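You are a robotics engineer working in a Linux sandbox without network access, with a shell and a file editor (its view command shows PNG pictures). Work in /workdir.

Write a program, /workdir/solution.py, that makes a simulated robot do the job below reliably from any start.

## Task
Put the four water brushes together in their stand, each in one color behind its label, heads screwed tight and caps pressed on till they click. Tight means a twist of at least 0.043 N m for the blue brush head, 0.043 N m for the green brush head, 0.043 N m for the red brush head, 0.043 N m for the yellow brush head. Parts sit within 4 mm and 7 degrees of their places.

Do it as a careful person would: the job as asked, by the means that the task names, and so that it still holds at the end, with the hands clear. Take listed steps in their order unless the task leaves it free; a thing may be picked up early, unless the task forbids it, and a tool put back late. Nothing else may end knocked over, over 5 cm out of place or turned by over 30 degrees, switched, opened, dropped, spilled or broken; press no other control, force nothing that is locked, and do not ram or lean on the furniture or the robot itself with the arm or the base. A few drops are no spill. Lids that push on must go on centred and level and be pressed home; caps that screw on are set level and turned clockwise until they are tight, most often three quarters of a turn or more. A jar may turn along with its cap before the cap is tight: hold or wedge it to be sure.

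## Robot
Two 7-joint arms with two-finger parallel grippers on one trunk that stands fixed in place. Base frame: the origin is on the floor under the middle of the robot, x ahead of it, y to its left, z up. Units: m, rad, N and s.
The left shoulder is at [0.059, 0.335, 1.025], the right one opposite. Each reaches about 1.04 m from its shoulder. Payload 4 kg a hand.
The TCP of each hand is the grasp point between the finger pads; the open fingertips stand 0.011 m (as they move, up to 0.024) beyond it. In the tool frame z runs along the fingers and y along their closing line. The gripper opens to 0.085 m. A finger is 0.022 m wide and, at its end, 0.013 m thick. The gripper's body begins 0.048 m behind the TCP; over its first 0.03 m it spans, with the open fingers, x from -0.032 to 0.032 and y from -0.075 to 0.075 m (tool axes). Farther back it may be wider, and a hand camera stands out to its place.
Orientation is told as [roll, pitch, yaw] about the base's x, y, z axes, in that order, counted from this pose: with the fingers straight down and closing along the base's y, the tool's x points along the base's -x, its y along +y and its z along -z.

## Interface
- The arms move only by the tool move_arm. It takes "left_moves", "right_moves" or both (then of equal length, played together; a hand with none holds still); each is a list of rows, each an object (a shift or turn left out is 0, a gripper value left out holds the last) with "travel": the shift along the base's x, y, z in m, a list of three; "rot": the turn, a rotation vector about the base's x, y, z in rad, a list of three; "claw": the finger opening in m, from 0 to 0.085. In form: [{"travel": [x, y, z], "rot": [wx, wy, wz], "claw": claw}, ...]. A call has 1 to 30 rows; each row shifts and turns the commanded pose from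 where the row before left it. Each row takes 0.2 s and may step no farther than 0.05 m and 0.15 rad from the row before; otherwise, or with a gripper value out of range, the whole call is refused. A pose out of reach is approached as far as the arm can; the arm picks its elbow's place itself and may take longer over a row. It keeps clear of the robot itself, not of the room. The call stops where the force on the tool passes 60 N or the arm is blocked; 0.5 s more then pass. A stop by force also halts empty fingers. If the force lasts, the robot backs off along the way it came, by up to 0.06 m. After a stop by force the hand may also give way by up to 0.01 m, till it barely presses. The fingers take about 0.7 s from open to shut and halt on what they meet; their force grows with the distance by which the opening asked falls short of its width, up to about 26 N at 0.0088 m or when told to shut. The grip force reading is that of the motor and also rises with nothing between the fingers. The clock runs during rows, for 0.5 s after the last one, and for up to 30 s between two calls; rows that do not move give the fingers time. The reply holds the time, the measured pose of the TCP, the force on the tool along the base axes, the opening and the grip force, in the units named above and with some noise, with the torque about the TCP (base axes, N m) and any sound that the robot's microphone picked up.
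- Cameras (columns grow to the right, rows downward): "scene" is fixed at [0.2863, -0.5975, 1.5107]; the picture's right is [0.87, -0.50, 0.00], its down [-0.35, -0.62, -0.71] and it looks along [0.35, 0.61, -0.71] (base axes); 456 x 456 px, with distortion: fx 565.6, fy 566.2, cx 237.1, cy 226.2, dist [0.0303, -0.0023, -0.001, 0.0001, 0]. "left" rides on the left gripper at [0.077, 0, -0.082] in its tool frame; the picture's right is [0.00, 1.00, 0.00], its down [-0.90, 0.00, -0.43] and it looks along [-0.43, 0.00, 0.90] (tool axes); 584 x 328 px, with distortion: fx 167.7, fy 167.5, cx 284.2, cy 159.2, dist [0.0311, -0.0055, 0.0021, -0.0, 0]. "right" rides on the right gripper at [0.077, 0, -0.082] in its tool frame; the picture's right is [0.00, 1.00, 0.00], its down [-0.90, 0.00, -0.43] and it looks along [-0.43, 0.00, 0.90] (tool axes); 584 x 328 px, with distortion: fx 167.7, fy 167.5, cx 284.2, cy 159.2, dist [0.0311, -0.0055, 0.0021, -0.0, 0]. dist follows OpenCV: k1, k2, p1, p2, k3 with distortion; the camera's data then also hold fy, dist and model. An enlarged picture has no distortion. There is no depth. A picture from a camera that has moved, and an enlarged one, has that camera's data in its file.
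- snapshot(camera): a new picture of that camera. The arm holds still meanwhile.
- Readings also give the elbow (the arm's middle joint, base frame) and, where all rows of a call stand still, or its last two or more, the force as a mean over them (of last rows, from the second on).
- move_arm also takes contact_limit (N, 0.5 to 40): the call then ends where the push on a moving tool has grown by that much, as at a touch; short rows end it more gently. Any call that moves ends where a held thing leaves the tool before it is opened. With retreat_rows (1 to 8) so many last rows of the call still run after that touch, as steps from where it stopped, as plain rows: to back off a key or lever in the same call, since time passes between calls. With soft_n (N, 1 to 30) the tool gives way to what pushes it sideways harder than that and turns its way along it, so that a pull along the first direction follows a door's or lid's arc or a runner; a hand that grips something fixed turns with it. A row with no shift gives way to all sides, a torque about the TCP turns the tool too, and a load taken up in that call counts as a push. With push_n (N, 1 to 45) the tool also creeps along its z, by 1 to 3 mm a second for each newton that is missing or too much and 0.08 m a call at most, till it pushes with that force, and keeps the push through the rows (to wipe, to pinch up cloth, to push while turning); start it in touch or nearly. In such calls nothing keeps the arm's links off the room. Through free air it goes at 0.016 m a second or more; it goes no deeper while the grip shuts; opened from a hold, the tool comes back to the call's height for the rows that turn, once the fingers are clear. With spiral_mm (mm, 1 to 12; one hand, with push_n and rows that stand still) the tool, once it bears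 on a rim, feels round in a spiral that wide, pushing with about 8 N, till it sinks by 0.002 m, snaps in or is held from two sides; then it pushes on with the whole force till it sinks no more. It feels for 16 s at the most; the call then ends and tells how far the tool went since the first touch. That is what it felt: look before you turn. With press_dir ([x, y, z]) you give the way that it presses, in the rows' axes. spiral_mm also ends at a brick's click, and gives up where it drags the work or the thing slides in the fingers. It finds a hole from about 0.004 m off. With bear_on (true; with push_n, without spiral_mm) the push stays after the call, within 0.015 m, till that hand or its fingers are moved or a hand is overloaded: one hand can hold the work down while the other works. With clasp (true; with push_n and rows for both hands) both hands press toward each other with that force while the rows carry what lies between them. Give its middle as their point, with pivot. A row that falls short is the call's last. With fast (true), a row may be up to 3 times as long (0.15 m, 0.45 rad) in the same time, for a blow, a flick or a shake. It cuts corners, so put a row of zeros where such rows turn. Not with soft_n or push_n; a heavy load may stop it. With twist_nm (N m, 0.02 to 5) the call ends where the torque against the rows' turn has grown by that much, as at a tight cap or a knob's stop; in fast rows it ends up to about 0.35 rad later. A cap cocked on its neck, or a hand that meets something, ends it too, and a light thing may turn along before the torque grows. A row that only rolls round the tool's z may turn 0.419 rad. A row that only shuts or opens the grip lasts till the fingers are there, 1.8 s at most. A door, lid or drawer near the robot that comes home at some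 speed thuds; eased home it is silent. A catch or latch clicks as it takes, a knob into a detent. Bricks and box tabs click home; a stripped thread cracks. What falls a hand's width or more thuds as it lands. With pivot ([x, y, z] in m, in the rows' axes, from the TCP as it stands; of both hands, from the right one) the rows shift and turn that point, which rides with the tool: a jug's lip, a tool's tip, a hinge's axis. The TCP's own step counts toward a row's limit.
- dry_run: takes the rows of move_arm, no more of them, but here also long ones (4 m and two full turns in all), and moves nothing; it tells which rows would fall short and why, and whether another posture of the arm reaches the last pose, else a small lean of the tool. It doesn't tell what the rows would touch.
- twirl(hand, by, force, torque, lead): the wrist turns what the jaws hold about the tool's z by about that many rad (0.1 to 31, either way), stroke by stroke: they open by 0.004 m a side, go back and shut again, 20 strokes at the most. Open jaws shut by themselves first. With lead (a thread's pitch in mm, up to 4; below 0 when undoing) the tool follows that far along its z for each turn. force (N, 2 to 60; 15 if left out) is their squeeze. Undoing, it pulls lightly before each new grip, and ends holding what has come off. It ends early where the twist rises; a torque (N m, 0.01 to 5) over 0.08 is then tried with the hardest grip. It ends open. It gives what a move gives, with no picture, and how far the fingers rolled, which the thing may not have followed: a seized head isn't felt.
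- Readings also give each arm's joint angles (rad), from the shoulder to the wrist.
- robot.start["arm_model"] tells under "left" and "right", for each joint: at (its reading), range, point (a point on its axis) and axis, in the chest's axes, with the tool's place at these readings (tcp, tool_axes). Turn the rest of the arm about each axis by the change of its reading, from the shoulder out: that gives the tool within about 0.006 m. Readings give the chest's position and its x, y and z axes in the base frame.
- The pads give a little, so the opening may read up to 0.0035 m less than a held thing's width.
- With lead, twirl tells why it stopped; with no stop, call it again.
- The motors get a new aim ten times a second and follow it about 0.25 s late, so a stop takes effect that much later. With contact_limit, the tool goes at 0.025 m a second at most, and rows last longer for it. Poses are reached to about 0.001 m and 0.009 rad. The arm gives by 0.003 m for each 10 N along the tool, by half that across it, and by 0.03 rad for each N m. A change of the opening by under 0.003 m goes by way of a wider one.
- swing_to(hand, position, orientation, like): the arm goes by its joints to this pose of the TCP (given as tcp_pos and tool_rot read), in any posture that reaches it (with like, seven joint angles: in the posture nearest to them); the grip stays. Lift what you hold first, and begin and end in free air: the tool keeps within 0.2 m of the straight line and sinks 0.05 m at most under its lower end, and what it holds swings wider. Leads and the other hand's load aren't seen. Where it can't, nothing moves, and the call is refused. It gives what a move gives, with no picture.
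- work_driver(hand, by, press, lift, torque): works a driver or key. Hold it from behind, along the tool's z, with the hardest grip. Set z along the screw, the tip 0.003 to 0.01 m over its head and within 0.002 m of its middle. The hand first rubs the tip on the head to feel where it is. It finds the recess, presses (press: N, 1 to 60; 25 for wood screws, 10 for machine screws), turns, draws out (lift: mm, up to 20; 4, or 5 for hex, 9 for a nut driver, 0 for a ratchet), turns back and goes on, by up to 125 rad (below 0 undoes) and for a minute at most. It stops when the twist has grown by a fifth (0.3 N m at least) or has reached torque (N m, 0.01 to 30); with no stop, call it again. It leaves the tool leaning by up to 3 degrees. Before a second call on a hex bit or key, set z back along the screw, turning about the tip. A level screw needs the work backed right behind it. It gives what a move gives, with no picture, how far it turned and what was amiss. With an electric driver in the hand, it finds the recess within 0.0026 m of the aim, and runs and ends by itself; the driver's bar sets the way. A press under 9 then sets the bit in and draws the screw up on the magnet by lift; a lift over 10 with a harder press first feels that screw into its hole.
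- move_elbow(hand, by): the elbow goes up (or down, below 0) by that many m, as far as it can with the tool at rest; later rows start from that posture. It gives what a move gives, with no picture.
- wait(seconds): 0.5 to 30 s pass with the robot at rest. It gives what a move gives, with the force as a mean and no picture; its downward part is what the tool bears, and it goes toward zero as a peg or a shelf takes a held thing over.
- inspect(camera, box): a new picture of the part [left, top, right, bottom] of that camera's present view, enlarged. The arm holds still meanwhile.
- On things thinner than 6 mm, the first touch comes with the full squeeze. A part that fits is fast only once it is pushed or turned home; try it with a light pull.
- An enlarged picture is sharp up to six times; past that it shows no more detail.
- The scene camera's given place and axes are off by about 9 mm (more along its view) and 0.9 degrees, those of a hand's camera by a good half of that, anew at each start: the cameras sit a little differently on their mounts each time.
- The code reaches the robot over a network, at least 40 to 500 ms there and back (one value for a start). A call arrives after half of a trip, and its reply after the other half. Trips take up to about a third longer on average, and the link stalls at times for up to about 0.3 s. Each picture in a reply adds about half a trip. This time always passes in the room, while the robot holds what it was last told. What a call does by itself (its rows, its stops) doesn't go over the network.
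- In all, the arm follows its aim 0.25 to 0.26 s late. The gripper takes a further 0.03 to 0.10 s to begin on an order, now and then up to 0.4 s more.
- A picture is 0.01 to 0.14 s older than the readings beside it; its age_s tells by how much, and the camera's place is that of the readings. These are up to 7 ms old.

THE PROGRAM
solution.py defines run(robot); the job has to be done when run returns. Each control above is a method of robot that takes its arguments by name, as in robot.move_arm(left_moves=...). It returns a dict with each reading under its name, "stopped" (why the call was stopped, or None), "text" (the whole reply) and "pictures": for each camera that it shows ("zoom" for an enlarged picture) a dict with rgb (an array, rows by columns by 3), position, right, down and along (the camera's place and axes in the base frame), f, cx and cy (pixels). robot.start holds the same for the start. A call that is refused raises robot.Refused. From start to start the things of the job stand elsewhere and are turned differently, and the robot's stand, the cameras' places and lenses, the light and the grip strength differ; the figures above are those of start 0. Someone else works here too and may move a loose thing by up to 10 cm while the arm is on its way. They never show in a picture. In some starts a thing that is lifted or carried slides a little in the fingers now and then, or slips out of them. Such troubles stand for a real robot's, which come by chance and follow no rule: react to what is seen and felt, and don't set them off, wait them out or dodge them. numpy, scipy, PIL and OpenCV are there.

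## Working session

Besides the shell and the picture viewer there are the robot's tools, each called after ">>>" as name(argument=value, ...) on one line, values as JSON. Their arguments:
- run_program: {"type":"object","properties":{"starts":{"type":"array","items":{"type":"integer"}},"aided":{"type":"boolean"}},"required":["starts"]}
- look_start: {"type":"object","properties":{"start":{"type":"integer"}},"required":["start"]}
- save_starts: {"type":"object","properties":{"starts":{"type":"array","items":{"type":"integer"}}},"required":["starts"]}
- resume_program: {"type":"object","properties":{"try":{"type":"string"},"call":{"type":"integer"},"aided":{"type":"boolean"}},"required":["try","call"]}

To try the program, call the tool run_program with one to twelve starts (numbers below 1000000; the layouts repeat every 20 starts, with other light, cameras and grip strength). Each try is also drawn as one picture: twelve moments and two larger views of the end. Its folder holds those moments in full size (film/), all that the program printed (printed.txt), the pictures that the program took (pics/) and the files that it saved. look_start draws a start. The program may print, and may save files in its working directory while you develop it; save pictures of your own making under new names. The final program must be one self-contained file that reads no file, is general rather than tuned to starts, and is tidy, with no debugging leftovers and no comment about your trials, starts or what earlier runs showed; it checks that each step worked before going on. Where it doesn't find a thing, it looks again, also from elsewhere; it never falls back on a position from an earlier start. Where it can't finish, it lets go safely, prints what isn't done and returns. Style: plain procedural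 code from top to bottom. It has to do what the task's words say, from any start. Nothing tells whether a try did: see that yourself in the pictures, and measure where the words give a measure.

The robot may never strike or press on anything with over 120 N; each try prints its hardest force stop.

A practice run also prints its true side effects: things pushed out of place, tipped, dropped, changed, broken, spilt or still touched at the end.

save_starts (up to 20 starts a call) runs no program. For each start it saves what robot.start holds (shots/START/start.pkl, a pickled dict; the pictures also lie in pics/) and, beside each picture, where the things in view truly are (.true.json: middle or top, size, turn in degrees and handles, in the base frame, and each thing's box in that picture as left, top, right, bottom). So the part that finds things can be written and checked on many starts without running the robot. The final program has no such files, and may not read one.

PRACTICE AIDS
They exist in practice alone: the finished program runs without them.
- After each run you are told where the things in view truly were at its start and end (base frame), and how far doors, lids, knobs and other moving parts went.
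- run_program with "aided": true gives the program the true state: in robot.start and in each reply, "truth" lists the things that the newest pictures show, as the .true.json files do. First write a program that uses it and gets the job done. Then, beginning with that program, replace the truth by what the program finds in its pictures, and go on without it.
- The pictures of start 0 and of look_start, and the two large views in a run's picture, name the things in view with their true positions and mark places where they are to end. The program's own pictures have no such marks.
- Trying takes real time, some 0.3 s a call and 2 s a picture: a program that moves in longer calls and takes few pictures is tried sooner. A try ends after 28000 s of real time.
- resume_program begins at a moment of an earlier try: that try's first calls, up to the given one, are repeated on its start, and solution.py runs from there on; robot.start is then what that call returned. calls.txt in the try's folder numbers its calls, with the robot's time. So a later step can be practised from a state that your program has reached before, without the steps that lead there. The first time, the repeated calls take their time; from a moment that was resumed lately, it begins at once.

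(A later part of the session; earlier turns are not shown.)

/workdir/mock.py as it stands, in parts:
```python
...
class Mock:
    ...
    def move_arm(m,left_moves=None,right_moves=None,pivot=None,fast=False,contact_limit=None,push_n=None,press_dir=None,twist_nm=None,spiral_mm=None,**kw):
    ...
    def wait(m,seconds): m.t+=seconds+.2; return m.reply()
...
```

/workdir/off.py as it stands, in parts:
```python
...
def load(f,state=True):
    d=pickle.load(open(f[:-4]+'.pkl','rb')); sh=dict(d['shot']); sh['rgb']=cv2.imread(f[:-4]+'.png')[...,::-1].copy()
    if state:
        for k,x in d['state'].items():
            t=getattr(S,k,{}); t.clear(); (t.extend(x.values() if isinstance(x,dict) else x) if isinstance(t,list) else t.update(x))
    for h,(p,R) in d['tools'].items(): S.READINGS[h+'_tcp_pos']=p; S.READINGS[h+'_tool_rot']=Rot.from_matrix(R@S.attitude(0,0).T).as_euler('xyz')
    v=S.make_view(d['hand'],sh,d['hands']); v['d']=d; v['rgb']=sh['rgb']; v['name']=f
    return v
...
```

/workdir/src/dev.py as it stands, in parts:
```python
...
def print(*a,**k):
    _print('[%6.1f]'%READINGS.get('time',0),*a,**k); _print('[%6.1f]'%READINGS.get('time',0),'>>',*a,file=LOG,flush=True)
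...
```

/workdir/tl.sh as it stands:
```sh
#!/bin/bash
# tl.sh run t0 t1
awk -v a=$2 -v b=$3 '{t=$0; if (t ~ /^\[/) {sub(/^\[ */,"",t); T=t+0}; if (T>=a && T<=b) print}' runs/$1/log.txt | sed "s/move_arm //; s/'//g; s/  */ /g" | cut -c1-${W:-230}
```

>>> run_program(starts=[160,161,162,163,164,165,166,167,168,169], aided=false)

```text
start 160: the program ran to its end; ended at 1458 s after 814 calls; force stops 0; side effects: none; picture: runs/023_start160/film.png
truly, at the start (base frame, m): water brush stand middle [0.628, 0.061, 0.781], turned 107.0 degrees; blue brush barrel middle [0.649, 0.319, 0.782], turned -3.0 degrees; green brush barrel middle [0.541, 0.324, 0.782], turned -3.0 degrees; red brush barrel middle [0.708, 0.426, 0.782], turned -3.0 degrees; yellow brush barrel middle [0.6, 0.431, 0.782], turned -3.0 degrees; blue brush head middle [0.578, -0.22, 0.792], turned -90.0 degrees; blue brush cap middle [0.663, -0.324, 0.789], turned 8.0 degrees; green brush head middle [0.578, -0.34, 0.793], turned -90.0 degrees; green brush cap middle [0.668, -0.22, 0.789], turned -90.0 degrees; red brush head middle [0.578, -0.16, 0.795], turned -90.0 degrees; red brush cap middle [0.668, -0.28, 0.789], turned -90.0 degrees; yellow brush head middle [0.584, -0.296, 0.794], turned -77.0 degrees; yellow brush cap middle [0.668, -0.16, 0.789], turned -90.0 degrees; brush head board middle [0.628, -0.25, 0.771], turned -90.0 degrees; brush barrel board middle [0.624, 0.369, 0.768], turned -93.0 degrees
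truly, at the end (base frame, m): water brush stand middle [0.628, 0.061, 0.781], turned 107.0 degrees; blue brush barrel middle [0.647, -0.027, 0.817], turned 104.0 degrees; green brush barrel middle [0.63, 0.03, 0.817], turned 105.0 degrees; red brush barrel middle [0.612, 0.088, 0.817], turned 105.0 degrees; yellow brush barrel middle [0.595, 0.145, 0.817], turned 104.0 degrees; blue brush head middle [0.647, -0.027, 0.878], turned 144.0 degrees; blue brush cap middle [0.647, -0.027, 0.897], turned -166.0 degrees; green brush head middle [0.63, 0.03, 0.88], turned 4.0 degrees; green brush cap middle [0.63, 0.03, 0.897], turned -33.0 degrees; red brush head middle [0.612, 0.088, 0.881], turned -25.0 degrees; red brush cap middle [0.612, 0.088, 0.897], turned -43.0 degrees; yellow brush head middle [0.595, 0.145, 0.881], turned -103.0 degrees; yellow brush cap middle [0.595, 0.145, 0.897], turned 17.0 degrees; brush barrel board middle [0.624, 0.369, 0.768], turned -93.0 degrees; brush head board middle [0.628, -0.25, 0.771], turned -90.0 degrees; empty half pan middle [0.845, -0.435, 0.767], turned -108.0 degrees
truly, parts that move: watercolour set lid turns from 0 (shut) to 184 (open) degrees: -0 at the start, -0 to -0 on the way, -0 at the end
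All four brushes are together.

start 161: the program ran to its end; ended at 1469 s after 779 calls; force stops 0; side effects: none; picture: runs/023_start161/film.png
truly, at the start (base frame, m): water brush stand middle [0.625, -0.061, 0.781], turned -95.0 degrees; blue brush barrel middle [0.603, 0.182, 0.782], turned -3.0 degrees; green brush barrel middle [0.495, 0.187, 0.782], turned -3.0 degrees; red brush barrel middle [0.662, 0.289, 0.782], turned -3.0 degrees; yellow brush barrel middle [0.554, 0.294, 0.782], turned -3.0 degrees; blue brush head middle [0.514, -0.341, 0.792], turned 70.0 degrees; blue brush cap middle [0.594, -0.455, 0.789], turned -18.0 degrees; green brush head middle [0.522, -0.452, 0.793], turned -90.0 degrees; green brush cap middle [0.612, -0.333, 0.789], turned -90.0 degrees; red brush head middle [0.523, -0.272, 0.795], turned -90.0 degrees; red brush cap middle [0.612, -0.393, 0.789], turned -90.0 degrees; yellow brush head middle [0.522, -0.392, 0.794], turned -90.0 degrees; yellow brush cap middle [0.613, -0.273, 0.789], turned -90.0 degrees; brush head board middle [0.572, -0.362, 0.771], turned -90.0 degrees; brush barrel board middle [0.578, 0.232, 0.768], turned -93.0 degrees; watercolour set lid middle [0.834, -0.425, 0.779], turned to -0.0 degrees (shut 0.0, open 184.0)
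truly, at the end (base frame, m): water brush stand middle [0.625, -0.061, 0.781], turned -95.0 degrees; blue brush barrel middle [0.64, 0.028, 0.817], turned 83.0 degrees; green brush barrel middle [0.635, -0.032, 0.817], turned 84.0 degrees; red brush barrel middle [0.63, -0.092, 0.817], turned 83.0 degrees; yellow brush barrel middle [0.625, -0.152, 0.817], turned 83.0 degrees; blue brush head middle [0.64, 0.028, 0.878], turned -135.0 degrees; blue brush cap middle [0.64, 0.028, 0.897], turned 106.0 degrees; green brush head middle [0.635, -0.032, 0.88], turned -22.0 degrees; green brush cap middle [0.635, -0.032, 0.897], turned 85.0 degrees; red brush head middle [0.63, -0.092, 0.881], turned 92.0 degrees; red brush cap middle [0.63, -0.092, 0.897], turned -167.0 degrees; yellow brush head middle [0.625, -0.152, 0.881], turned 53.0 degrees; yellow brush cap middle [0.625, -0.152, 0.897], turned 65.0 degrees; brush head board middle [0.572, -0.362, 0.771], turned -90.0 degrees; brush barrel board middle [0.578, 0.232, 0.768], turned -93.0 degrees; empty half pan middle [0.795, -0.535, 0.767], turned -108.0 degrees
truly, parts that move: watercolour set lid turns from 0 (shut) to 184 (open) degrees: -0 at the start, -0 to -0 on the way, -0 at the end
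All four brushes are together.

start 162: the program ran to its end; ended at 1500 s after 816 calls; force stops 0; side effects: none; picture: runs/023_start162/film.png
truly, at the start (base frame, m): water brush stand middle [0.556, 0.04, 0.781], turned -93.0 degrees; blue brush barrel middle [0.604, 0.302, 0.782], turned 1.0 degrees; green brush barrel middle [0.496, 0.3, 0.782], turned 1.0 degrees; red brush barrel middle [0.656, 0.413, 0.782], turned 1.0 degrees; yellow brush barrel middle [0.548, 0.411, 0.782], turned 1.0 degrees; blue brush head middle [0.529, -0.23, 0.792], turned -90.0 degrees; blue brush cap middle [0.603, -0.352, 0.789], turned 134.0 degrees; green brush head middle [0.528, -0.35, 0.793], turned -90.0 degrees; green brush cap middle [0.602, -0.245, 0.789], turned 155.0 degrees; red brush head middle [0.529, -0.17, 0.795], turned -90.0 degrees; red brush cap middle [0.618, -0.29, 0.789], turned -90.0 degrees; yellow brush head middle [0.517, -0.307, 0.794], turned -78.0 degrees; yellow brush cap middle [0.619, -0.17, 0.789], turned -90.0 degrees; brush head board middle [0.579, -0.26, 0.771], turned -90.0 degrees; brush barrel board middle [0.576, 0.35, 0.768], turned -89.0 degrees
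truly, at the end (base frame, m): water brush stand middle [0.556, 0.04, 0.781], turned -93.0 degrees; blue brush barrel middle [0.569, 0.13, 0.817], turned 85.0 degrees; green brush barrel middle [0.565, 0.07, 0.817], turned 85.0 degrees; red brush barrel middle [0.562, 0.01, 0.817], turned 84.0 degrees; yellow brush barrel middle [0.559, -0.05, 0.817], turned 85.0 degrees; blue brush head middle [0.569, 0.13, 0.878], turned 25.0 degrees; blue brush cap middle [0.569, 0.13, 0.897], turned -89.0 degrees; green brush head middle [0.565, 0.07, 0.88], turned -36.0 degrees; green brush cap middle [0.565, 0.07, 0.897], turned -17.0 degrees; red brush head middle [0.562, 0.01, 0.881], turned 73.0 degrees; red brush cap middle [0.562, 0.01, 0.897], turned -163.0 degrees; yellow brush head middle [0.559, -0.05, 0.881], turned 58.0 degrees; yellow brush cap middle [0.559, -0.05, 0.897], turned 68.0 degrees; brush barrel board middle [0.576, 0.35, 0.768], turned -89.0 degrees; brush head board middle [0.579, -0.26, 0.771], turned -90.0 degrees; empty half pan middle [0.795, -0.435, 0.767], turned -108.0 degrees
truly, parts that move: watercolour set lid turns from 0 (shut) to 184 (open) degrees: -0 at the start, -0 to -0 on the way, -0 at the end
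yellow barrel: it was laid down for a better grip
All four brushes are together.

start 163: the program ran to its end; ended at 1493 s after 770 calls; force stops 0; side effects: none; picture: runs/023_start163/film.png
truly, at the start (base frame, m): water brush stand middle [0.555, 0.009, 0.781], turned -83.0 degrees; blue brush barrel middle [0.555, 0.251, 0.782], turned 0.0 degrees; green brush barrel middle [0.447, 0.251, 0.782], turned 0.0 degrees; red brush barrel middle [0.609, 0.361, 0.782], turned 0.0 degrees; yellow brush barrel middle [0.501, 0.361, 0.782], turned 0.0 degrees; blue brush head middle [0.478, -0.256, 0.792], turned -96.0 degrees; blue brush cap middle [0.556, -0.385, 0.789], turned -96.0 degrees; green brush head middle [0.466, -0.376, 0.793], turned -96.0 degrees; green brush cap middle [0.568, -0.265, 0.789], turned -96.0 degrees; red brush head middle [0.484, -0.197, 0.795], turned -96.0 degrees; red brush cap middle [0.562, -0.325, 0.789], turned -96.0 degrees; yellow brush head middle [0.472, -0.316, 0.794], turned -96.0 degrees; yellow brush cap middle [0.574, -0.205, 0.789], turned -96.0 degrees; brush barrel board middle [0.528, 0.3, 0.768], turned -90.0 degrees; brush head board middle [0.525, -0.291, 0.771], turned -96.0 degrees; water brush leaflet middle [0.772, 0.0, 0.895], turned -90.0 degrees
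truly, at the end (base frame, m): water brush stand middle [0.553, 0.01, 0.781], turned -83.0 degrees; blue brush barrel middle [0.55, 0.101, 0.817], turned 94.0 degrees; green brush barrel middle [0.557, 0.041, 0.817], turned 94.0 degrees; red brush barrel middle [0.564, -0.019, 0.817], turned 94.0 degrees; yellow brush barrel middle [0.571, -0.078, 0.817], turned 94.0 degrees; blue brush head middle [0.55, 0.101, 0.878], turned 79.0 degrees; blue brush cap middle [0.55, 0.101, 0.897], turned -153.0 degrees; green brush head middle [0.557, 0.041, 0.88], turned -21.0 degrees; green brush cap middle [0.557, 0.041, 0.897], turned -159.0 degrees; red brush head middle [0.564, -0.019, 0.881], turned 91.0 degrees; red brush cap middle [0.564, -0.019, 0.897], turned -160.0 degrees; yellow brush head middle [0.571, -0.078, 0.881], turned -152.0 degrees; yellow brush cap middle [0.571, -0.078, 0.897], turned 71.0 degrees; brush barrel board middle [0.528, 0.3, 0.768], turned -90.0 degrees; brush head board middle [0.524, -0.291, 0.771], turned -96.0 degrees; empty half pan middle [0.745, -0.485, 0.767], turned -108.0 degrees
truly, parts that move: watercolour set lid turns from 0 (shut) to 184 (open) degrees: -0 at the start, -0 to -0 on the way, -0 at the end
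All four brushes are together.

start 164: the program ran to its end; ended at 1342 s after 775 calls; force stops 0; side effects: none; picture: runs/023_start164/film.png
truly, at the start (base frame, m): water brush stand middle [0.567, 0.012, 0.781], turned -86.0 degrees; blue brush barrel middle [0.605, 0.251, 0.782], turned 0.0 degrees; green brush barrel middle [0.497, 0.251, 0.782], turned 0.0 degrees; red brush barrel middle [0.659, 0.361, 0.782], turned 0.0 degrees; yellow brush barrel middle [0.551, 0.361, 0.782], turned 0.0 degrees; blue brush head middle [0.528, -0.27, 0.792], turned -90.0 degrees; blue brush cap middle [0.63, -0.384, 0.789], turned -57.0 degrees; green brush head middle [0.528, -0.39, 0.793], turned -90.0 degrees; green brush cap middle [0.629, -0.258, 0.789], turned -44.0 degrees; red brush head middle [0.528, -0.21, 0.795], turned -90.0 degrees; red brush cap middle [0.618, -0.33, 0.789], turned -90.0 degrees; yellow brush head middle [0.515, -0.334, 0.794], turned 29.0 degrees; yellow brush cap middle [0.618, -0.21, 0.789], turned -90.0 degrees; brush head board middle [0.578, -0.3, 0.771], turned -90.0 degrees; brush barrel board middle [0.578, 0.3, 0.768], turned -90.0 degrees
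truly, at the end (base frame, m): water brush stand middle [0.568, 0.012, 0.781], turned -86.0 degrees; blue brush barrel middle [0.569, 0.103, 0.817], turned 92.0 degrees; green brush barrel middle [0.574, 0.042, 0.817], turned 92.0 degrees; red brush barrel middle [0.577, -0.018, 0.817], turned 92.0 degrees; yellow brush barrel middle [0.582, -0.078, 0.817], turned 92.0 degrees; blue brush head middle [0.569, 0.103, 0.878], turned 83.0 degrees; blue brush cap middle [0.569, 0.103, 0.897], turned 67.0 degrees; green brush head middle [0.574, 0.042, 0.88], turned 122.0 degrees; green brush cap middle [0.574, 0.042, 0.897], turned 140.0 degrees; red brush head middle [0.577, -0.018, 0.881], turned 81.0 degrees; red brush cap middle [0.577, -0.018, 0.897], turned -165.0 degrees; yellow brush head middle [0.582, -0.078, 0.881], turned 172.0 degrees; yellow brush cap middle [0.582, -0.078, 0.897], turned 73.0 degrees; brush head board middle [0.578, -0.3, 0.771], turned -90.0 degrees; brush barrel board middle [0.578, 0.3, 0.768], turned -90.0 degrees; empty half pan middle [0.795, -0.485, 0.767], turned -108.0 degrees
truly, parts that move: watercolour set lid turns from 0 (shut) to 184 (open) degrees: -0 at the start, -0 to -0 on the way, -0 at the end
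All four brushes are together.

start 165: the program ran to its end; ended at 1746 s after 927 calls; force stops 0; side effects: none; picture: runs/023_start165/film.png
truly, at the start (base frame, m): water brush stand middle [0.691, -0.005, 0.781], turned -79.0 degrees; blue brush barrel middle [0.699, 0.242, 0.782], turned -1.0 degrees; green brush barrel middle [0.591, 0.243, 0.782], turned -1.0 degrees; red brush barrel middle [0.754, 0.351, 0.782], turned -1.0 degrees; yellow brush barrel middle [0.646, 0.352, 0.782], turned -1.0 degrees; blue brush head middle [0.628, -0.27, 0.792], turned -90.0 degrees; blue brush cap middle [0.732, -0.384, 0.789], turned -47.0 degrees; green brush head middle [0.62, -0.382, 0.793], turned 77.0 degrees; green brush cap middle [0.718, -0.27, 0.789], turned -90.0 degrees; red brush head middle [0.64, -0.201, 0.795], turned -123.0 degrees; red brush cap middle [0.718, -0.33, 0.789], turned -90.0 degrees; yellow brush head middle [0.628, -0.33, 0.794], turned -90.0 degrees; yellow brush cap middle [0.718, -0.21, 0.789], turned -90.0 degrees; brush barrel board middle [0.672, 0.291, 0.768], turned -91.0 degrees; brush head board middle [0.678, -0.3, 0.771], turned -90.0 degrees
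truly, at the end (base frame, m): water brush stand middle [0.691, -0.005, 0.781], turned -79.0 degrees; blue brush barrel middle [0.681, 0.085, 0.817], turned 99.0 degrees; green brush barrel middle [0.693, 0.026, 0.817], turned 99.0 degrees; red brush barrel middle [0.705, -0.033, 0.817], turned 99.0 degrees; yellow brush barrel middle [0.717, -0.092, 0.817], turned 99.0 degrees; blue brush head middle [0.681, 0.085, 0.878], turned -131.0 degrees; blue brush cap middle [0.681, 0.085, 0.897], turned 6.0 degrees; green brush head middle [0.693, 0.026, 0.88], turned 36.0 degrees; green brush cap middle [0.693, 0.026, 0.897], turned -129.0 degrees; red brush head middle [0.705, -0.033, 0.881], turned -173.0 degrees; red brush cap middle [0.705, -0.033, 0.897], turned -148.0 degrees; yellow brush head middle [0.717, -0.092, 0.881], turned 129.0 degrees; yellow brush cap middle [0.717, -0.092, 0.897], turned -69.0 degrees; brush barrel board middle [0.672, 0.291, 0.768], turned -91.0 degrees; brush head board middle [0.678, -0.3, 0.771], turned -90.0 degrees
truly, parts that move: watercolour set lid turns from 0 (shut) to 184 (open) degrees: -0 at the start, -0 to -0 on the way, -0 at the end
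All four brushes are together.

start 166: the program ran to its end; ended at 1445 s after 746 calls; force stops 0; side effects: none; picture: runs/023_start166/film.png
truly, at the start (base frame, m): water brush stand middle [0.581, -0.06, 0.781], turned -91.0 degrees; blue brush barrel middle [0.545, 0.192, 0.782], turned -3.0 degrees; green brush barrel middle [0.437, 0.197, 0.782], turned -3.0 degrees; red brush barrel middle [0.604, 0.299, 0.782], turned -3.0 degrees; yellow brush barrel middle [0.496, 0.304, 0.782], turned -3.0 degrees; blue brush head middle [0.477, -0.324, 0.792], turned -87.0 degrees; blue brush cap middle [0.582, -0.429, 0.789], turned -65.0 degrees; green brush head middle [0.483, -0.444, 0.793], turned -87.0 degrees; green brush cap middle [0.567, -0.319, 0.789], turned -87.0 degrees; red brush head middle [0.48, -0.28, 0.795], turned 86.0 degrees; red brush cap middle [0.57, -0.379, 0.789], turned -87.0 degrees; yellow brush head middle [0.48, -0.384, 0.794], turned -87.0 degrees; yellow brush cap middle [0.564, -0.259, 0.789], turned -87.0 degrees; brush head board middle [0.529, -0.351, 0.771], turned -87.0 degrees; brush barrel board middle [0.52, 0.242, 0.768], turned -93.0 degrees; water brush leaflet middle [0.772, -0.05, 0.895], turned -90.0 degrees
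truly, at the end (base frame, m): water brush stand middle [0.581, -0.06, 0.781], turned -91.0 degrees; blue brush barrel middle [0.591, 0.03, 0.817], turned 86.0 degrees; green brush barrel middle [0.59, -0.03, 0.817], turned 86.0 degrees; red brush barrel middle [0.589, -0.089, 0.817], turned 86.0 degrees; yellow brush barrel middle [0.588, -0.15, 0.817], turned 86.0 degrees; blue brush head middle [0.591, 0.03, 0.878], turned 100.0 degrees; blue brush cap middle [0.591, 0.03, 0.897], turned -137.0 degrees; green brush head middle [0.59, -0.03, 0.88], turned 59.0 degrees; green brush cap middle [0.59, -0.03, 0.897], turned -148.0 degrees; red brush head middle [0.589, -0.089, 0.881], turned -68.0 degrees; red brush cap middle [0.589, -0.089, 0.897], turned -158.0 degrees; yellow brush head middle [0.588, -0.15, 0.881], turned 51.0 degrees; yellow brush cap middle [0.588, -0.15, 0.897], turned 71.0 degrees; brush head board middle [0.528, -0.351, 0.771], turned -87.0 degrees; brush barrel board middle [0.52, 0.242, 0.768], turned -93.0 degrees; watercolour set lid middle [0.784, -0.425, 0.779], turned to -0.0 degrees (shut 0.0, open 184.0)
truly, parts that move: watercolour set lid turns from 0 (shut) to 184 (open) degrees: -0 at the start, -0 to -0 on the way, -0 at the end
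All four brushes are together.

start 167: the program ran to its end; ended at 1470 s after 850 calls; force stops 0; side effects: none; picture: runs/023_start167/film.png
truly, at the start (base frame, m): water brush stand middle [0.466, -0.039, 0.781], turned -94.0 degrees; blue brush barrel middle [0.487, 0.198, 0.782], turned 1.0 degrees; green brush barrel middle [0.379, 0.196, 0.782], turned 1.0 degrees; red brush barrel middle [0.539, 0.309, 0.782], turned 1.0 degrees; yellow brush barrel middle [0.431, 0.307, 0.782], turned 1.0 degrees; blue brush head middle [0.429, -0.332, 0.792], turned -93.0 degrees; blue brush cap middle [0.514, -0.456, 0.789], turned -93.0 degrees; green brush head middle [0.424, -0.452, 0.793], turned -93.0 degrees; green brush cap middle [0.519, -0.336, 0.789], turned -93.0 degrees; red brush head middle [0.436, -0.262, 0.795], turned 91.0 degrees; red brush cap middle [0.516, -0.396, 0.789], turned -93.0 degrees; yellow brush head middle [0.426, -0.392, 0.794], turned -93.0 degrees; yellow brush cap middle [0.522, -0.277, 0.789], turned -93.0 degrees; water brush leaflet middle [0.722, -0.05, 0.895], turned -90.0 degrees; brush head board middle [0.478, -0.365, 0.771], turned -93.0 degrees; brush barrel board middle [0.459, 0.246, 0.768], turned -89.0 degrees
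truly, at the end (base frame, m): water brush stand middle [0.466, -0.039, 0.781], turned -94.0 degrees; blue brush barrel middle [0.479, 0.05, 0.817], turned 84.0 degrees; green brush barrel middle [0.475, -0.01, 0.817], turned -96.0 degrees; red brush barrel middle [0.471, -0.07, 0.817], turned 84.0 degrees; yellow brush barrel middle [0.468, -0.13, 0.817], turned 84.0 degrees; blue brush head middle [0.479, 0.05, 0.878], turned 15.0 degrees; blue brush cap middle [0.479, 0.05, 0.897], turned -164.0 degrees; green brush head middle [0.475, -0.01, 0.88], turned -163.0 degrees; green brush cap middle [0.475, -0.01, 0.897], turned -104.0 degrees; red brush head middle [0.471, -0.07, 0.881], turned 159.0 degrees; red brush cap middle [0.471, -0.07, 0.897], turned -25.0 degrees; yellow brush head middle [0.468, -0.13, 0.881], turned -160.0 degrees; yellow brush cap middle [0.468, -0.13, 0.897], turned 53.0 degrees; brush head board middle [0.479, -0.363, 0.771], turned -93.0 degrees; brush barrel board middle [0.459, 0.246, 0.768], turned -89.0 degrees; watercolour set lid middle [0.734, -0.425, 0.779], turned to -0.0 degrees (shut 0.0, open 184.0)
truly, parts that move: watercolour set lid turns from 0 (shut) to 184 (open) degrees: -0 at the start, -0 to -0 on the way, -0 at the end
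green barrel: it left the fingers
green barrel: it was laid down for a better grip
All four brushes are together.

start 168: the program ran to its end; ended at 1424 s after 835 calls; force stops 0; side effects: none; picture: runs/023_start168/film.png
truly, at the start (base frame, m): water brush stand middle [0.674, 0.001, 0.781], turned -92.0 degrees; blue brush barrel middle [0.706, 0.264, 0.782], turned -2.0 degrees; green brush barrel middle [0.598, 0.268, 0.782], turned -2.0 degrees; red brush barrel middle [0.763, 0.373, 0.782], turned -2.0 degrees; yellow brush barrel middle [0.655, 0.376, 0.782], turned -2.0 degrees; blue brush head middle [0.628, -0.27, 0.792], turned -90.0 degrees; blue brush cap middle [0.718, -0.39, 0.789], turned -90.0 degrees; green brush head middle [0.628, -0.39, 0.793], turned -90.0 degrees; green brush cap middle [0.718, -0.27, 0.789], turned -90.0 degrees; red brush head middle [0.628, -0.21, 0.795], turned -90.0 degrees; red brush cap middle [0.718, -0.33, 0.789], turned -90.0 degrees; yellow brush head middle [0.628, -0.33, 0.794], turned -90.0 degrees; yellow brush cap middle [0.718, -0.21, 0.789], turned -90.0 degrees; brush head board middle [0.678, -0.3, 0.771], turned -90.0 degrees; brush barrel board middle [0.68, 0.314, 0.768], turned -92.0 degrees
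truly, at the end (base frame, m): water brush stand middle [0.674, 0.002, 0.781], turned -92.0 degrees; blue brush barrel middle [0.685, 0.091, 0.817], turned 86.0 degrees; green brush barrel middle [0.683, 0.032, 0.817], turned 86.0 degrees; red brush barrel middle [0.681, -0.028, 0.817], turned 86.0 degrees; yellow brush barrel middle [0.679, -0.089, 0.817], turned 85.0 degrees; blue brush head middle [0.685, 0.091, 0.878], turned -135.0 degrees; blue brush cap middle [0.685, 0.091, 0.897], turned 49.0 degrees; green brush head middle [0.683, 0.032, 0.88], turned -113.0 degrees; green brush cap middle [0.683, 0.032, 0.897], turned 8.0 degrees; red brush head middle [0.681, -0.028, 0.881], turned -5.0 degrees; red brush cap middle [0.681, -0.028, 0.897], turned -41.0 degrees; yellow brush head middle [0.679, -0.089, 0.881], turned 155.0 degrees; yellow brush cap middle [0.679, -0.089, 0.897], turned 60.0 degrees; brush barrel board middle [0.68, 0.314, 0.768], turned -92.0 degrees; brush head board middle [0.678, -0.3, 0.771], turned -90.0 degrees
truly, parts that move: watercolour set lid turns from 0 (shut) to 184 (open) degrees: -0 at the start, -0 to -0 on the way, -0 at the end
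All four brushes are together.

start 169: the program ran to its end; ended at 1313 s after 746 calls; force stops 0; side effects: none; picture: runs/023_start169/film.png
truly, at the start (base frame, m): water brush stand middle [0.534, 0.044, 0.781], turned -76.0 degrees; blue brush barrel middle [0.54, 0.297, 0.782], turned -5.0 degrees; green brush barrel middle [0.433, 0.306, 0.782], turned -5.0 degrees; red brush barrel middle [0.604, 0.401, 0.782], turned -5.0 degrees; yellow brush barrel middle [0.497, 0.411, 0.782], turned -5.0 degrees; blue brush head middle [0.478, -0.22, 0.792], turned -90.0 degrees; blue brush cap middle [0.568, -0.34, 0.789], turned -90.0 degrees; green brush head middle [0.478, -0.34, 0.793], turned -90.0 degrees; green brush cap middle [0.568, -0.22, 0.789], turned -90.0 degrees; red brush head middle [0.461, -0.173, 0.795], turned 56.0 degrees; red brush cap middle [0.568, -0.28, 0.789], turned -90.0 degrees; yellow brush head middle [0.478, -0.28, 0.794], turned -90.0 degrees; yellow brush cap middle [0.572, -0.174, 0.789], turned 6.0 degrees; brush head board middle [0.528, -0.25, 0.771], turned -90.0 degrees; water brush leaflet middle [0.772, 0.05, 0.895], turned -90.0 degrees; brush barrel board middle [0.518, 0.348, 0.768], turned -95.0 degrees
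truly, at the end (base frame, m): water brush stand middle [0.534, 0.044, 0.781], turned -76.0 degrees; blue brush barrel middle [0.52, 0.133, 0.817], turned 102.0 degrees; green brush barrel middle [0.535, 0.075, 0.817], turned 101.0 degrees; red brush barrel middle [0.549, 0.017, 0.817], turned 102.0 degrees; yellow brush barrel middle [0.564, -0.041, 0.817], turned 102.0 degrees; blue brush head middle [0.52, 0.133, 0.878], turned 91.0 degrees; blue brush cap middle [0.52, 0.133, 0.897], turned -162.0 degrees; green brush head middle [0.535, 0.075, 0.88], turned 132.0 degrees; green brush cap middle [0.535, 0.075, 0.897], turned -129.0 degrees; red brush head middle [0.549, 0.017, 0.881], turned -111.0 degrees; red brush cap middle [0.549, 0.017, 0.897], turned -43.0 degrees; yellow brush head middle [0.564, -0.041, 0.881], turned 32.0 degrees; yellow brush cap middle [0.564, -0.041, 0.897], turned -40.0 degrees; brush barrel board middle [0.518, 0.348, 0.768], turned -95.0 degrees; brush head board middle [0.528, -0.25, 0.771], turned -90.0 degrees; empty half pan middle [0.745, -0.435, 0.767], turned -108.0 degrees
truly, parts that move: watercolour set lid turns from 0 (shut) to 184 (open) degrees: -0 at the start, -0 to -0 on the way, -0 at the end
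All four brushes are together.
```

```bash
cd /workdir && ls runs/023_start167 runs/023_start167/film && ls runs/023_start167/pics | tail -6 && sed -n 1,3p runs/023_start167/calls.txt | cut -c1-400 && grep -n "twist_nm" runs/023_start167/calls.txt | head -3 | cut -c1-500; for s in 160 161 162 163 164 165 166 167 168 169; do echo -n "$s snaps: "; grep -c "snap" runs/023_start$s/calls.txt; done; ls start0/pics; python - <<'EOF'
import json,glob
f=sorted(glob.glob('/workdir/shots/0/pics/*scene*.true.json'))
d=json.load(open(f[0]))
L=d if isinstance(d,list) else d.get('things',d)
for t in L:
    if 'barrel' in str(t.get('name')) or 'stand' in str(t.get('name')): print(t)
EOF
```

```text
runs/023_start167:
calls.txt
film
film.png
pics
printed.txt
solution.py

runs/023_start167/film:
00_0s.png
01_58s.png
02_94s.png
03_154s.png
04_217s.png
05_339s.png
06_480s.png
07_709s.png
08_832s.png
09_1028s.png
10_1201s.png
11_1470s.png
902_zoom.json
902_zoom.png
905_zoom.json
905_zoom.png
908_zoom.json
908_zoom.png
1 1.2 s move_arm
2 2.4 s move_arm
3 3.8 s swing_to
160 snaps: 0
161 snaps: 0
162 snaps: 0
163 snaps: 0
164 snaps: 0
165 snaps: 0
166 snaps: 0
167 snaps: 0
168 snaps: 0
169 snaps: 0
000_left.json
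000_left.png
000_right.json
000_right.png
000_scene.json
000_scene.png
{'name': 'water brush stand', 'centre': [0.628, 0.061, 0.781], 'size': [0.25, 0.1, 0.042], 'yaw': 107.0, 'tilt': 0, 'foot_top_z': [0.76, 0.802], 'box': [174, 165, 290, 272]}
{'name': 'blue brush barrel', 'centre': [0.649, 0.319, 0.782], 'size': [0.018, 0.013, 0.09], 'yaw': -3.0, 'tilt': 90, 'foot_top_z': [0.776, 0.789], 'box': [164, 125, 179, 146]}
{'name': 'green brush barrel', 'centre': [0.541, 0.324, 0.782], 'size': [0.018, 0.013, 0.09], 'yaw': -3.0, 'tilt': 90, 'foot_top_z': [0.776, 0.789], 'box': [110, 140, 122, 163]}
{'name': 'red brush barrel', 'centre': [0.708, 0.426, 0.782], 'size': [0.018, 0.013, 0.09], 'yaw': -3.0, 'tilt': 90, 'foot_top_z': [0.776, 0.789]}
{'name': 'yellow brush barrel', 'centre': [0.6, 0.431, 0.782], 'size': [0.018, 0.013, 0.09], 'yaw': -3.0, 'tilt': 90, 'foot_top_z': [0.776, 0.789]}
{'name': 'brush barrel board', 'centre': [0.624, 0.369, 0.768], 'size': [0.28, 0.235, 0.016], 'yaw': -93.0, 'tilt': 0, 'foot_top_z': [0.76, 0.776], 'box': [80, 112, 226, 193]}
```

```bash
cd /workdir && python - <<'EOF'
import cv2,glob,numpy as np
rows=[]
for s in (160,161,162,163,164,165,166,167,168,169):
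    f=sorted(glob.glob(f'runs/023_start{s}/pics/*_zoom.png'),key=lambda p:int(p.split('/')[-1].split('_')[0]))
    im=cv2.imread(f[-2]); im=cv2.resize(im,(480,int(480*im.shape[0]/im.shape[1])),interpolation=cv2.INTER_AREA)[:270]
    im=np.pad(im,((0,270-im.shape[0]),(0,0),(0,0))); cv2.putText(im,str(s),(5,20),0,0.7,(255,255,255),2); rows.append(im)
rows+= [np.zeros_like(rows[0])]*2
cv2.imwrite('v/end.png',np.vstack([np.hstack(rows[i:i+3]) for i in range(0,12,3)]))
f=sorted(glob.glob('runs/023_start167/pics/*_zoom.png'),key=lambda p:int(p.split('/')[-1].split('_')[0]))
print(cv2.imread(f[-2]).shape)
cv2.imwrite('v/a.png',np.vstack([cv2.imread(f[-2]),cv2.imread(f[-3])]))
EOF
```

```text
(327, 584, 3)
```

View /workdir/v/end.png

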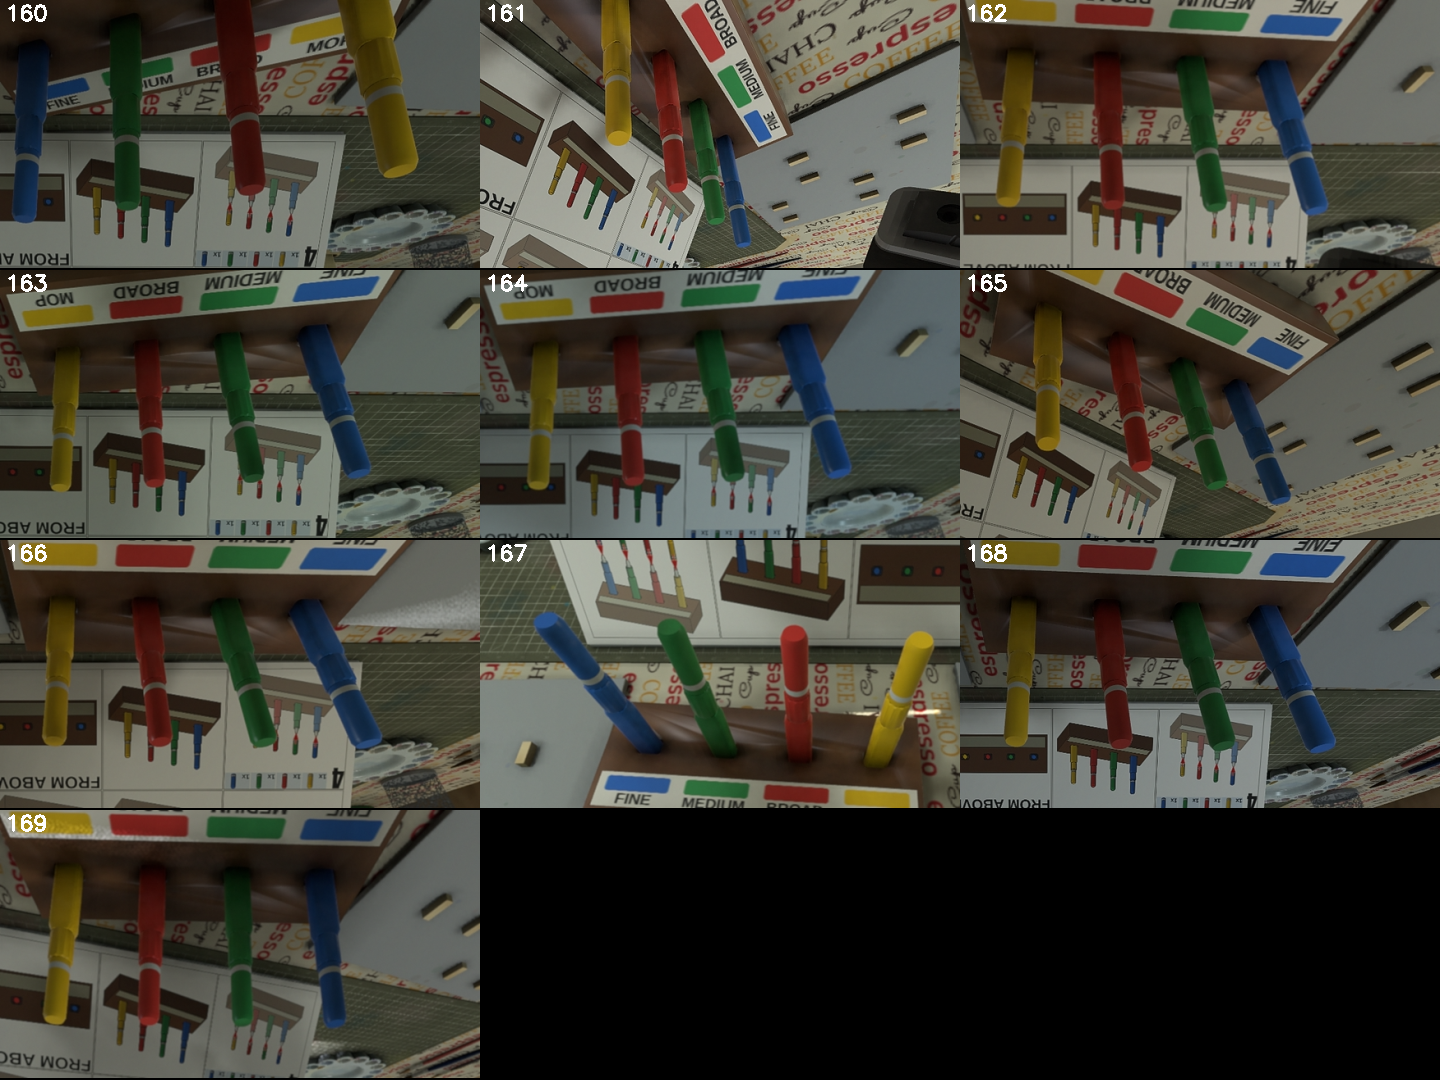

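View /workdir/v/a.png

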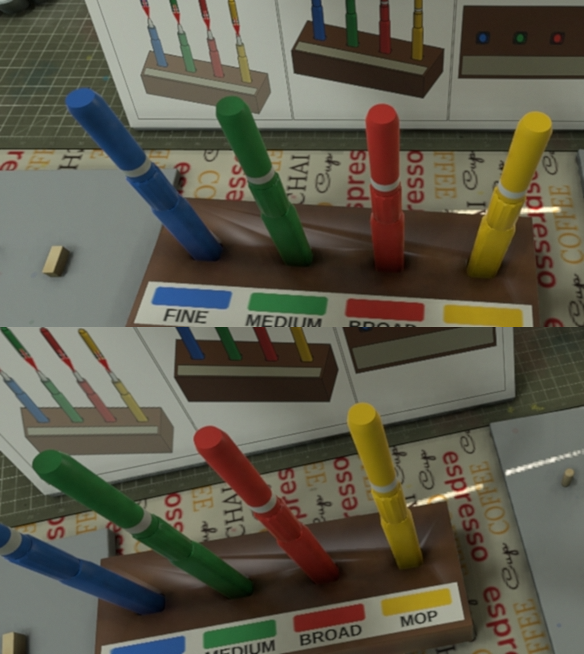

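```bash
cd /workdir && cp solution.py final_023.py && cmp solution.py runs/023_start167/solution.py && echo same; python - <<'EOF'
import re,glob,numpy as np
out=[]
for d in sorted(glob.glob('runs/02[02]_start*')):
    L=open(d+'/log.txt').read().split('\n')
    tw=[(i,l) for i,l in enumerate(L) if '# twist' in l]
    for (i,a),(j,b) in zip(tw,tw[1:]):
        if any("'screw', 'set_opening'" in k for k in L[i:j]) and ', 6)' in b:
            f=lambda l: float(re.search(r'(-?\d\.\d+)\)?, \d\)',l).group(1))
            call=int(L[j-1].split(']')[1].split()[0])
            out.append((round(f(a)-f(b),3),d[5:],call,L[j-1].split(']')[0]))
out.sort(); print(len(out)); print(out[:10]); print(out[-3:]); print(np.median([o[0] for o in out]))
EOF
```

```text
same
96
[(0.08, '020_start23', 406, '[ 755.0'), (0.093, '022_start52', 511, '[ 906.7'), (0.094, '022_start43', 395, '[ 784.9'), (0.095, '022_start43', 515, '[1043.7'), (0.098, '022_start51', 460, '[ 874.6'), (0.099, '020_start40', 436, '[ 712.3'), (0.099, '022_start45', 599, '[1058.9'), (0.1, '022_start52', 600, '[1059.4'), (0.102, '020_start31', 543, '[ 957.2'), (0.102, '022_start52', 412, '[ 744.2')]
[(0.177, '020_start31', 455, '[ 799.8'), (0.184, '022_start56', 318, '[ 679.2'), (0.192, '020_start40', 519, '[ 858.8')]
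0.1295
```

```bash
cd /workdir && W=200 ./tl.sh 020_start23 738 757 | grep -v " wait " | cut -c1-200; cat > solution.py <<'EOF'
import numpy as np
def run(robot):
    def truth():
        r=robot.snapshot(camera='left'); return {t['name']:t for t in r['truth']},r
    T,r=truth()
    tcp=np.array(r['right_tcp_pos'])
    name=min((n for n in T if n.endswith('brush head')),key=lambda n:np.linalg.norm(np.array(T[n]['centre'])-tcp))
    c=np.array(T[name]['centre']); print(name,c)
    def twist(n):
        rs=[robot.wait(seconds=0.5) for _ in range(n)]
        arm=np.array(rs[-1]['right_tcp_pos'])-c
        return np.mean([x['right_wrist_torque'][2]+np.cross(arm,x['right_mean force'])[2] for x in rs]),rs[-1]
    zero,r=twist(16)
    robot.move_arm(right_moves=[{'claw':0.0}])
    for k in range(16):
        t,r=twist(10)
        T,_=truth()
        print(k,'tool yaw %.1f'%np.degrees(r['right_tool_rot'][2]),'torque %.3f'%(t-zero),'head',T[name]['yaw'],'barrel',T[name.replace('head','barrel')]['yaw'],'w',r['right_width'])
        robot.move_arm(right_moves=[{'rot':[0,0,np.radians(1.5)]}],pivot=(c-np.array(r['right_tcp_pos'])).tolist())
EOF
```

```text
[ 739.7] # twist (0.0s) (np.float64(0.1), 2)
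[ 745.6] # twist (0.0s) (np.float64(0.092), 5)
[ 746.9] 399 [snug, swivel] right 3 {pivot: [0.0015, 0.0013, -0.0335]} p [0.5585 0.0392 0.8852] yaw -147 tilt -8 F [-0.4, 0.5, 0.1] M [0.01, -0.01, -0.03] w 0.0152 j [0.5, 0.8, -0.3, 1.2, 0.2, 1.0, -0
[ 746.9] # swivel (0.0s) [0.7, 0.4, -2.2]
[ 747.9] 400 [screw, set_opening] right 1 {} p [0.5581 0.039 0.885 ] yaw -147 tilt -8 F [0.2, -0.2, -0.1] M [0.02, -0.02, 0.0] w 0.0316 j [0.5, 0.8, -0.3, 1.2, 0.2, 1.0, -0.2] 
[ 755.0] # twist (0.0s) (np.float64(0.012), 6)
[ 755.8] 407 [let_go, set_opening] right 1 {} p [0.5581 0.039 0.8849] yaw -147 tilt -8 F [0.2, -0.1, 0.2] M [0.02, -0.04, 0.0] w 0.0316 j [0.5, 0.8, -0.3, 1.2, 0.2, 1.0, -0.2] 
```

>>> resume_program(try="020_start23", call=406, aided=true)

```text
start 23: the program crashed; ended at 748 s after 1 calls; force stops 0; side effects: none; picture: runs/024_start23/film.png
truly, at the start (base frame, m): water brush stand middle [0.555, 0.009, 0.781], turned -83.0 degrees; blue brush barrel middle [0.555, 0.251, 0.782], turned 0.0 degrees; green brush barrel middle [0.447, 0.251, 0.782], turned 0.0 degrees; red brush barrel middle [0.609, 0.361, 0.782], turned 0.0 degrees; yellow brush barrel middle [0.501, 0.361, 0.782], turned 0.0 degrees; blue brush head middle [0.478, -0.256, 0.792], turned -96.0 degrees; blue brush cap middle [0.556, -0.385, 0.789], turned -96.0 degrees; green brush head middle [0.466, -0.376, 0.793], turned -96.0 degrees; green brush cap middle [0.568, -0.265, 0.789], turned -96.0 degrees; red brush head middle [0.484, -0.197, 0.795], turned -96.0 degrees; red brush cap middle [0.562, -0.325, 0.789], turned -96.0 degrees; yellow brush head middle [0.472, -0.316, 0.794], turned -96.0 degrees; yellow brush cap middle [0.574, -0.205, 0.789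], turned -96.0 degrees; brush head board middle [0.525, -0.291, 0.771], turned -96.0 degrees; brush barrel board middle [0.528, 0.3, 0.768], turned -90.0 degrees; water brush leaflet middle [0.772, 0.0, 0.895], turned -90.0 degrees
truly, at the end (base frame, m): water brush stand middle [0.556, 0.01, 0.781], turned -83.0 degrees; blue brush barrel middle [0.552, 0.1, 0.817], turned 95.0 degrees; green brush barrel middle [0.56, 0.04, 0.817], turned 95.0 degrees; red brush barrel middle [0.567, -0.019, 0.817], turned 98.0 degrees; yellow brush barrel middle [0.575, -0.078, 0.817], turned 97.0 degrees; blue brush head middle [0.552, 0.1, 0.878], turned 78.0 degrees; blue brush cap middle [0.556, -0.385, 0.789], turned -96.0 degrees; green brush head middle [0.56, 0.04, 0.88], turned -41.0 degrees; green brush cap middle [0.568, -0.265, 0.789], turned -96.0 degrees; red brush head middle [0.484, -0.197, 0.795], turned -96.0 degrees; red brush cap middle [0.562, -0.325, 0.789], turned -96.0 degrees; yellow brush head middle [0.472, -0.316, 0.794], turned -96.0 degrees; yellow brush cap middle [0.574, -0.205, 0.789], turned -96.0 degrees; water brush leaflet middle [0.772, 0.0, 0.895], turned -90.0 degrees; brush barrel board middle [0.528, 0.3, 0.768], turned -90.0 degrees; brush head board middle [0.525, -0.291, 0.771], turned -96.0 degrees
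truly, parts that move: watercolour set lid turns from 0 (shut) to 184 (open) degrees: -0 at the start, -0 to -0 on the way, -0 at the end
Traceback (most recent call last):
  File "solution.py", line 6, in run
    tcp=np.array(r['right_tcp_pos'])
                 ~^^^^^^^^^^^^^^^^^
KeyError: 'right_tcp_pos'
```

```bash
cd /workdir && sed -i "s/    tcp=np.array(r\['right_tcp_pos'\])/    tcp=np.array(robot.start['right_tcp_pos'])/" solution.py && grep -n "tcp=" solution.py
```

```text
6:    tcp=np.array(robot.start['right_tcp_pos'])
```

>>> resume_program(try="020_start23", call=406, aided=true)

```text
start 23: the program ran to its end; ended at 973 s after 210 calls; force stops 0; side effects: brushes head green is still touched; picture: runs/025_start23/film.png
truly, at the start (base frame, m): water brush stand middle [0.555, 0.009, 0.781], turned -83.0 degrees; blue brush barrel middle [0.555, 0.251, 0.782], turned 0.0 degrees; green brush barrel middle [0.447, 0.251, 0.782], turned 0.0 degrees; red brush barrel middle [0.609, 0.361, 0.782], turned 0.0 degrees; yellow brush barrel middle [0.501, 0.361, 0.782], turned 0.0 degrees; blue brush head middle [0.478, -0.256, 0.792], turned -96.0 degrees; blue brush cap middle [0.556, -0.385, 0.789], turned -96.0 degrees; green brush head middle [0.466, -0.376, 0.793], turned -96.0 degrees; green brush cap middle [0.568, -0.265, 0.789], turned -96.0 degrees; red brush head middle [0.484, -0.197, 0.795], turned -96.0 degrees; red brush cap middle [0.562, -0.325, 0.789], turned -96.0 degrees; yellow brush head middle [0.472, -0.316, 0.794], turned -96.0 degrees; yellow brush cap middle [0.574, -0.205, 0.789], turned -96.0 degrees; brush head board middle [0.525, -0.291, 0.771], turned -96.0 degrees; brush barrel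 board middle [0.528, 0.3, 0.768], turned -90.0 degrees; water brush leaflet middle [0.772, 0.0, 0.895], turned -90.0 degrees
truly, at the end (base frame, m): water brush stand middle [0.556, 0.01, 0.781], turned -83.0 degrees; blue brush barrel middle [0.552, 0.1, 0.817], turned 95.0 degrees; green brush barrel middle [0.56, 0.04, 0.817], turned 108.0 degrees; red brush barrel middle [0.568, -0.019, 0.817], turned 98.0 degrees; yellow brush barrel middle [0.575, -0.078, 0.817], turned 97.0 degrees; blue brush head middle [0.552, 0.1, 0.878], turned 78.0 degrees; blue brush cap middle [0.556, -0.385, 0.789], turned -96.0 degrees; green brush head middle [0.56, 0.04, 0.88], turned -17.0 degrees; green brush cap middle [0.568, -0.265, 0.789], turned -96.0 degrees; red brush head middle [0.484, -0.197, 0.795], turned -96.0 degrees; red brush cap middle [0.562, -0.325, 0.789], turned -96.0 degrees; yellow brush head middle [0.472, -0.316, 0.794], turned -96.0 degrees; yellow brush cap middle [0.574, -0.205, 0.789], turned -96.0 degrees; water brush leaflet middle [0.772, 0.0, 0.895], turned -90.0 degrees; brush barrel board middle [0.528, 0.3, 0.768], turned -90.0 degrees; brush head board middle [0.525, -0.291, 0.771], turned -96.0 degrees
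green brush head [0.56 0.04 0.88]
0 tool yaw -145.3 torque 0.019 head -41.0 barrel 95.0 w 0.0151
1 tool yaw -143.8 torque 0.001 head -39.0 barrel 96.0 w 0.0151
2 tool yaw -142.2 torque 0.005 head -37.0 barrel 98.0 w 0.0151
3 tool yaw -140.9 torque 0.024 head -36.0 barrel 99.0 w 0.0151
4 tool yaw -139.4 torque 0.012 head -35.0 barrel 101.0 w 0.0151
5 tool yaw -137.9 torque 0.002 head -33.0 barrel 102.0 w 0.0151
6 tool yaw -136.4 torque 0.001 head -32.0 barrel 104.0 w 0.0151
7 tool yaw -135.1 torque -0.017 head -30.0 barrel 105.0 w 0.0151
8 tool yaw -133.2 torque -0.035 head -29.0 barrel 107.0 w 0.0151
9 tool yaw -132.1 torque -0.058 head -27.0 barrel 108.0 w 0.0151
10 tool yaw -130.5 torque -0.067 head -26.0 barrel 108.0 w 0.0151
11 tool yaw -129.1 torque -0.073 head -25.0 barrel 108.0 w 0.0151
12 tool yaw -127.6 torque -0.072 head -23.0 barrel 108.0 w 0.0151
13 tool yaw -125.9 torque -0.060 head -22.0 barrel 108.0 w 0.0151
14 tool yaw -124.5 torque -0.068 head -20.0 barrel 108.0 w 0.0151
15 tool yaw -122.9 torque -0.065 head -19.0 barrel 108.0 w 0.0151
```

```bash
cd /workdir && cp final_023.py solution.py && cmp solution.py runs/023_start167/solution.py && echo restored
```

```text
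restored
```

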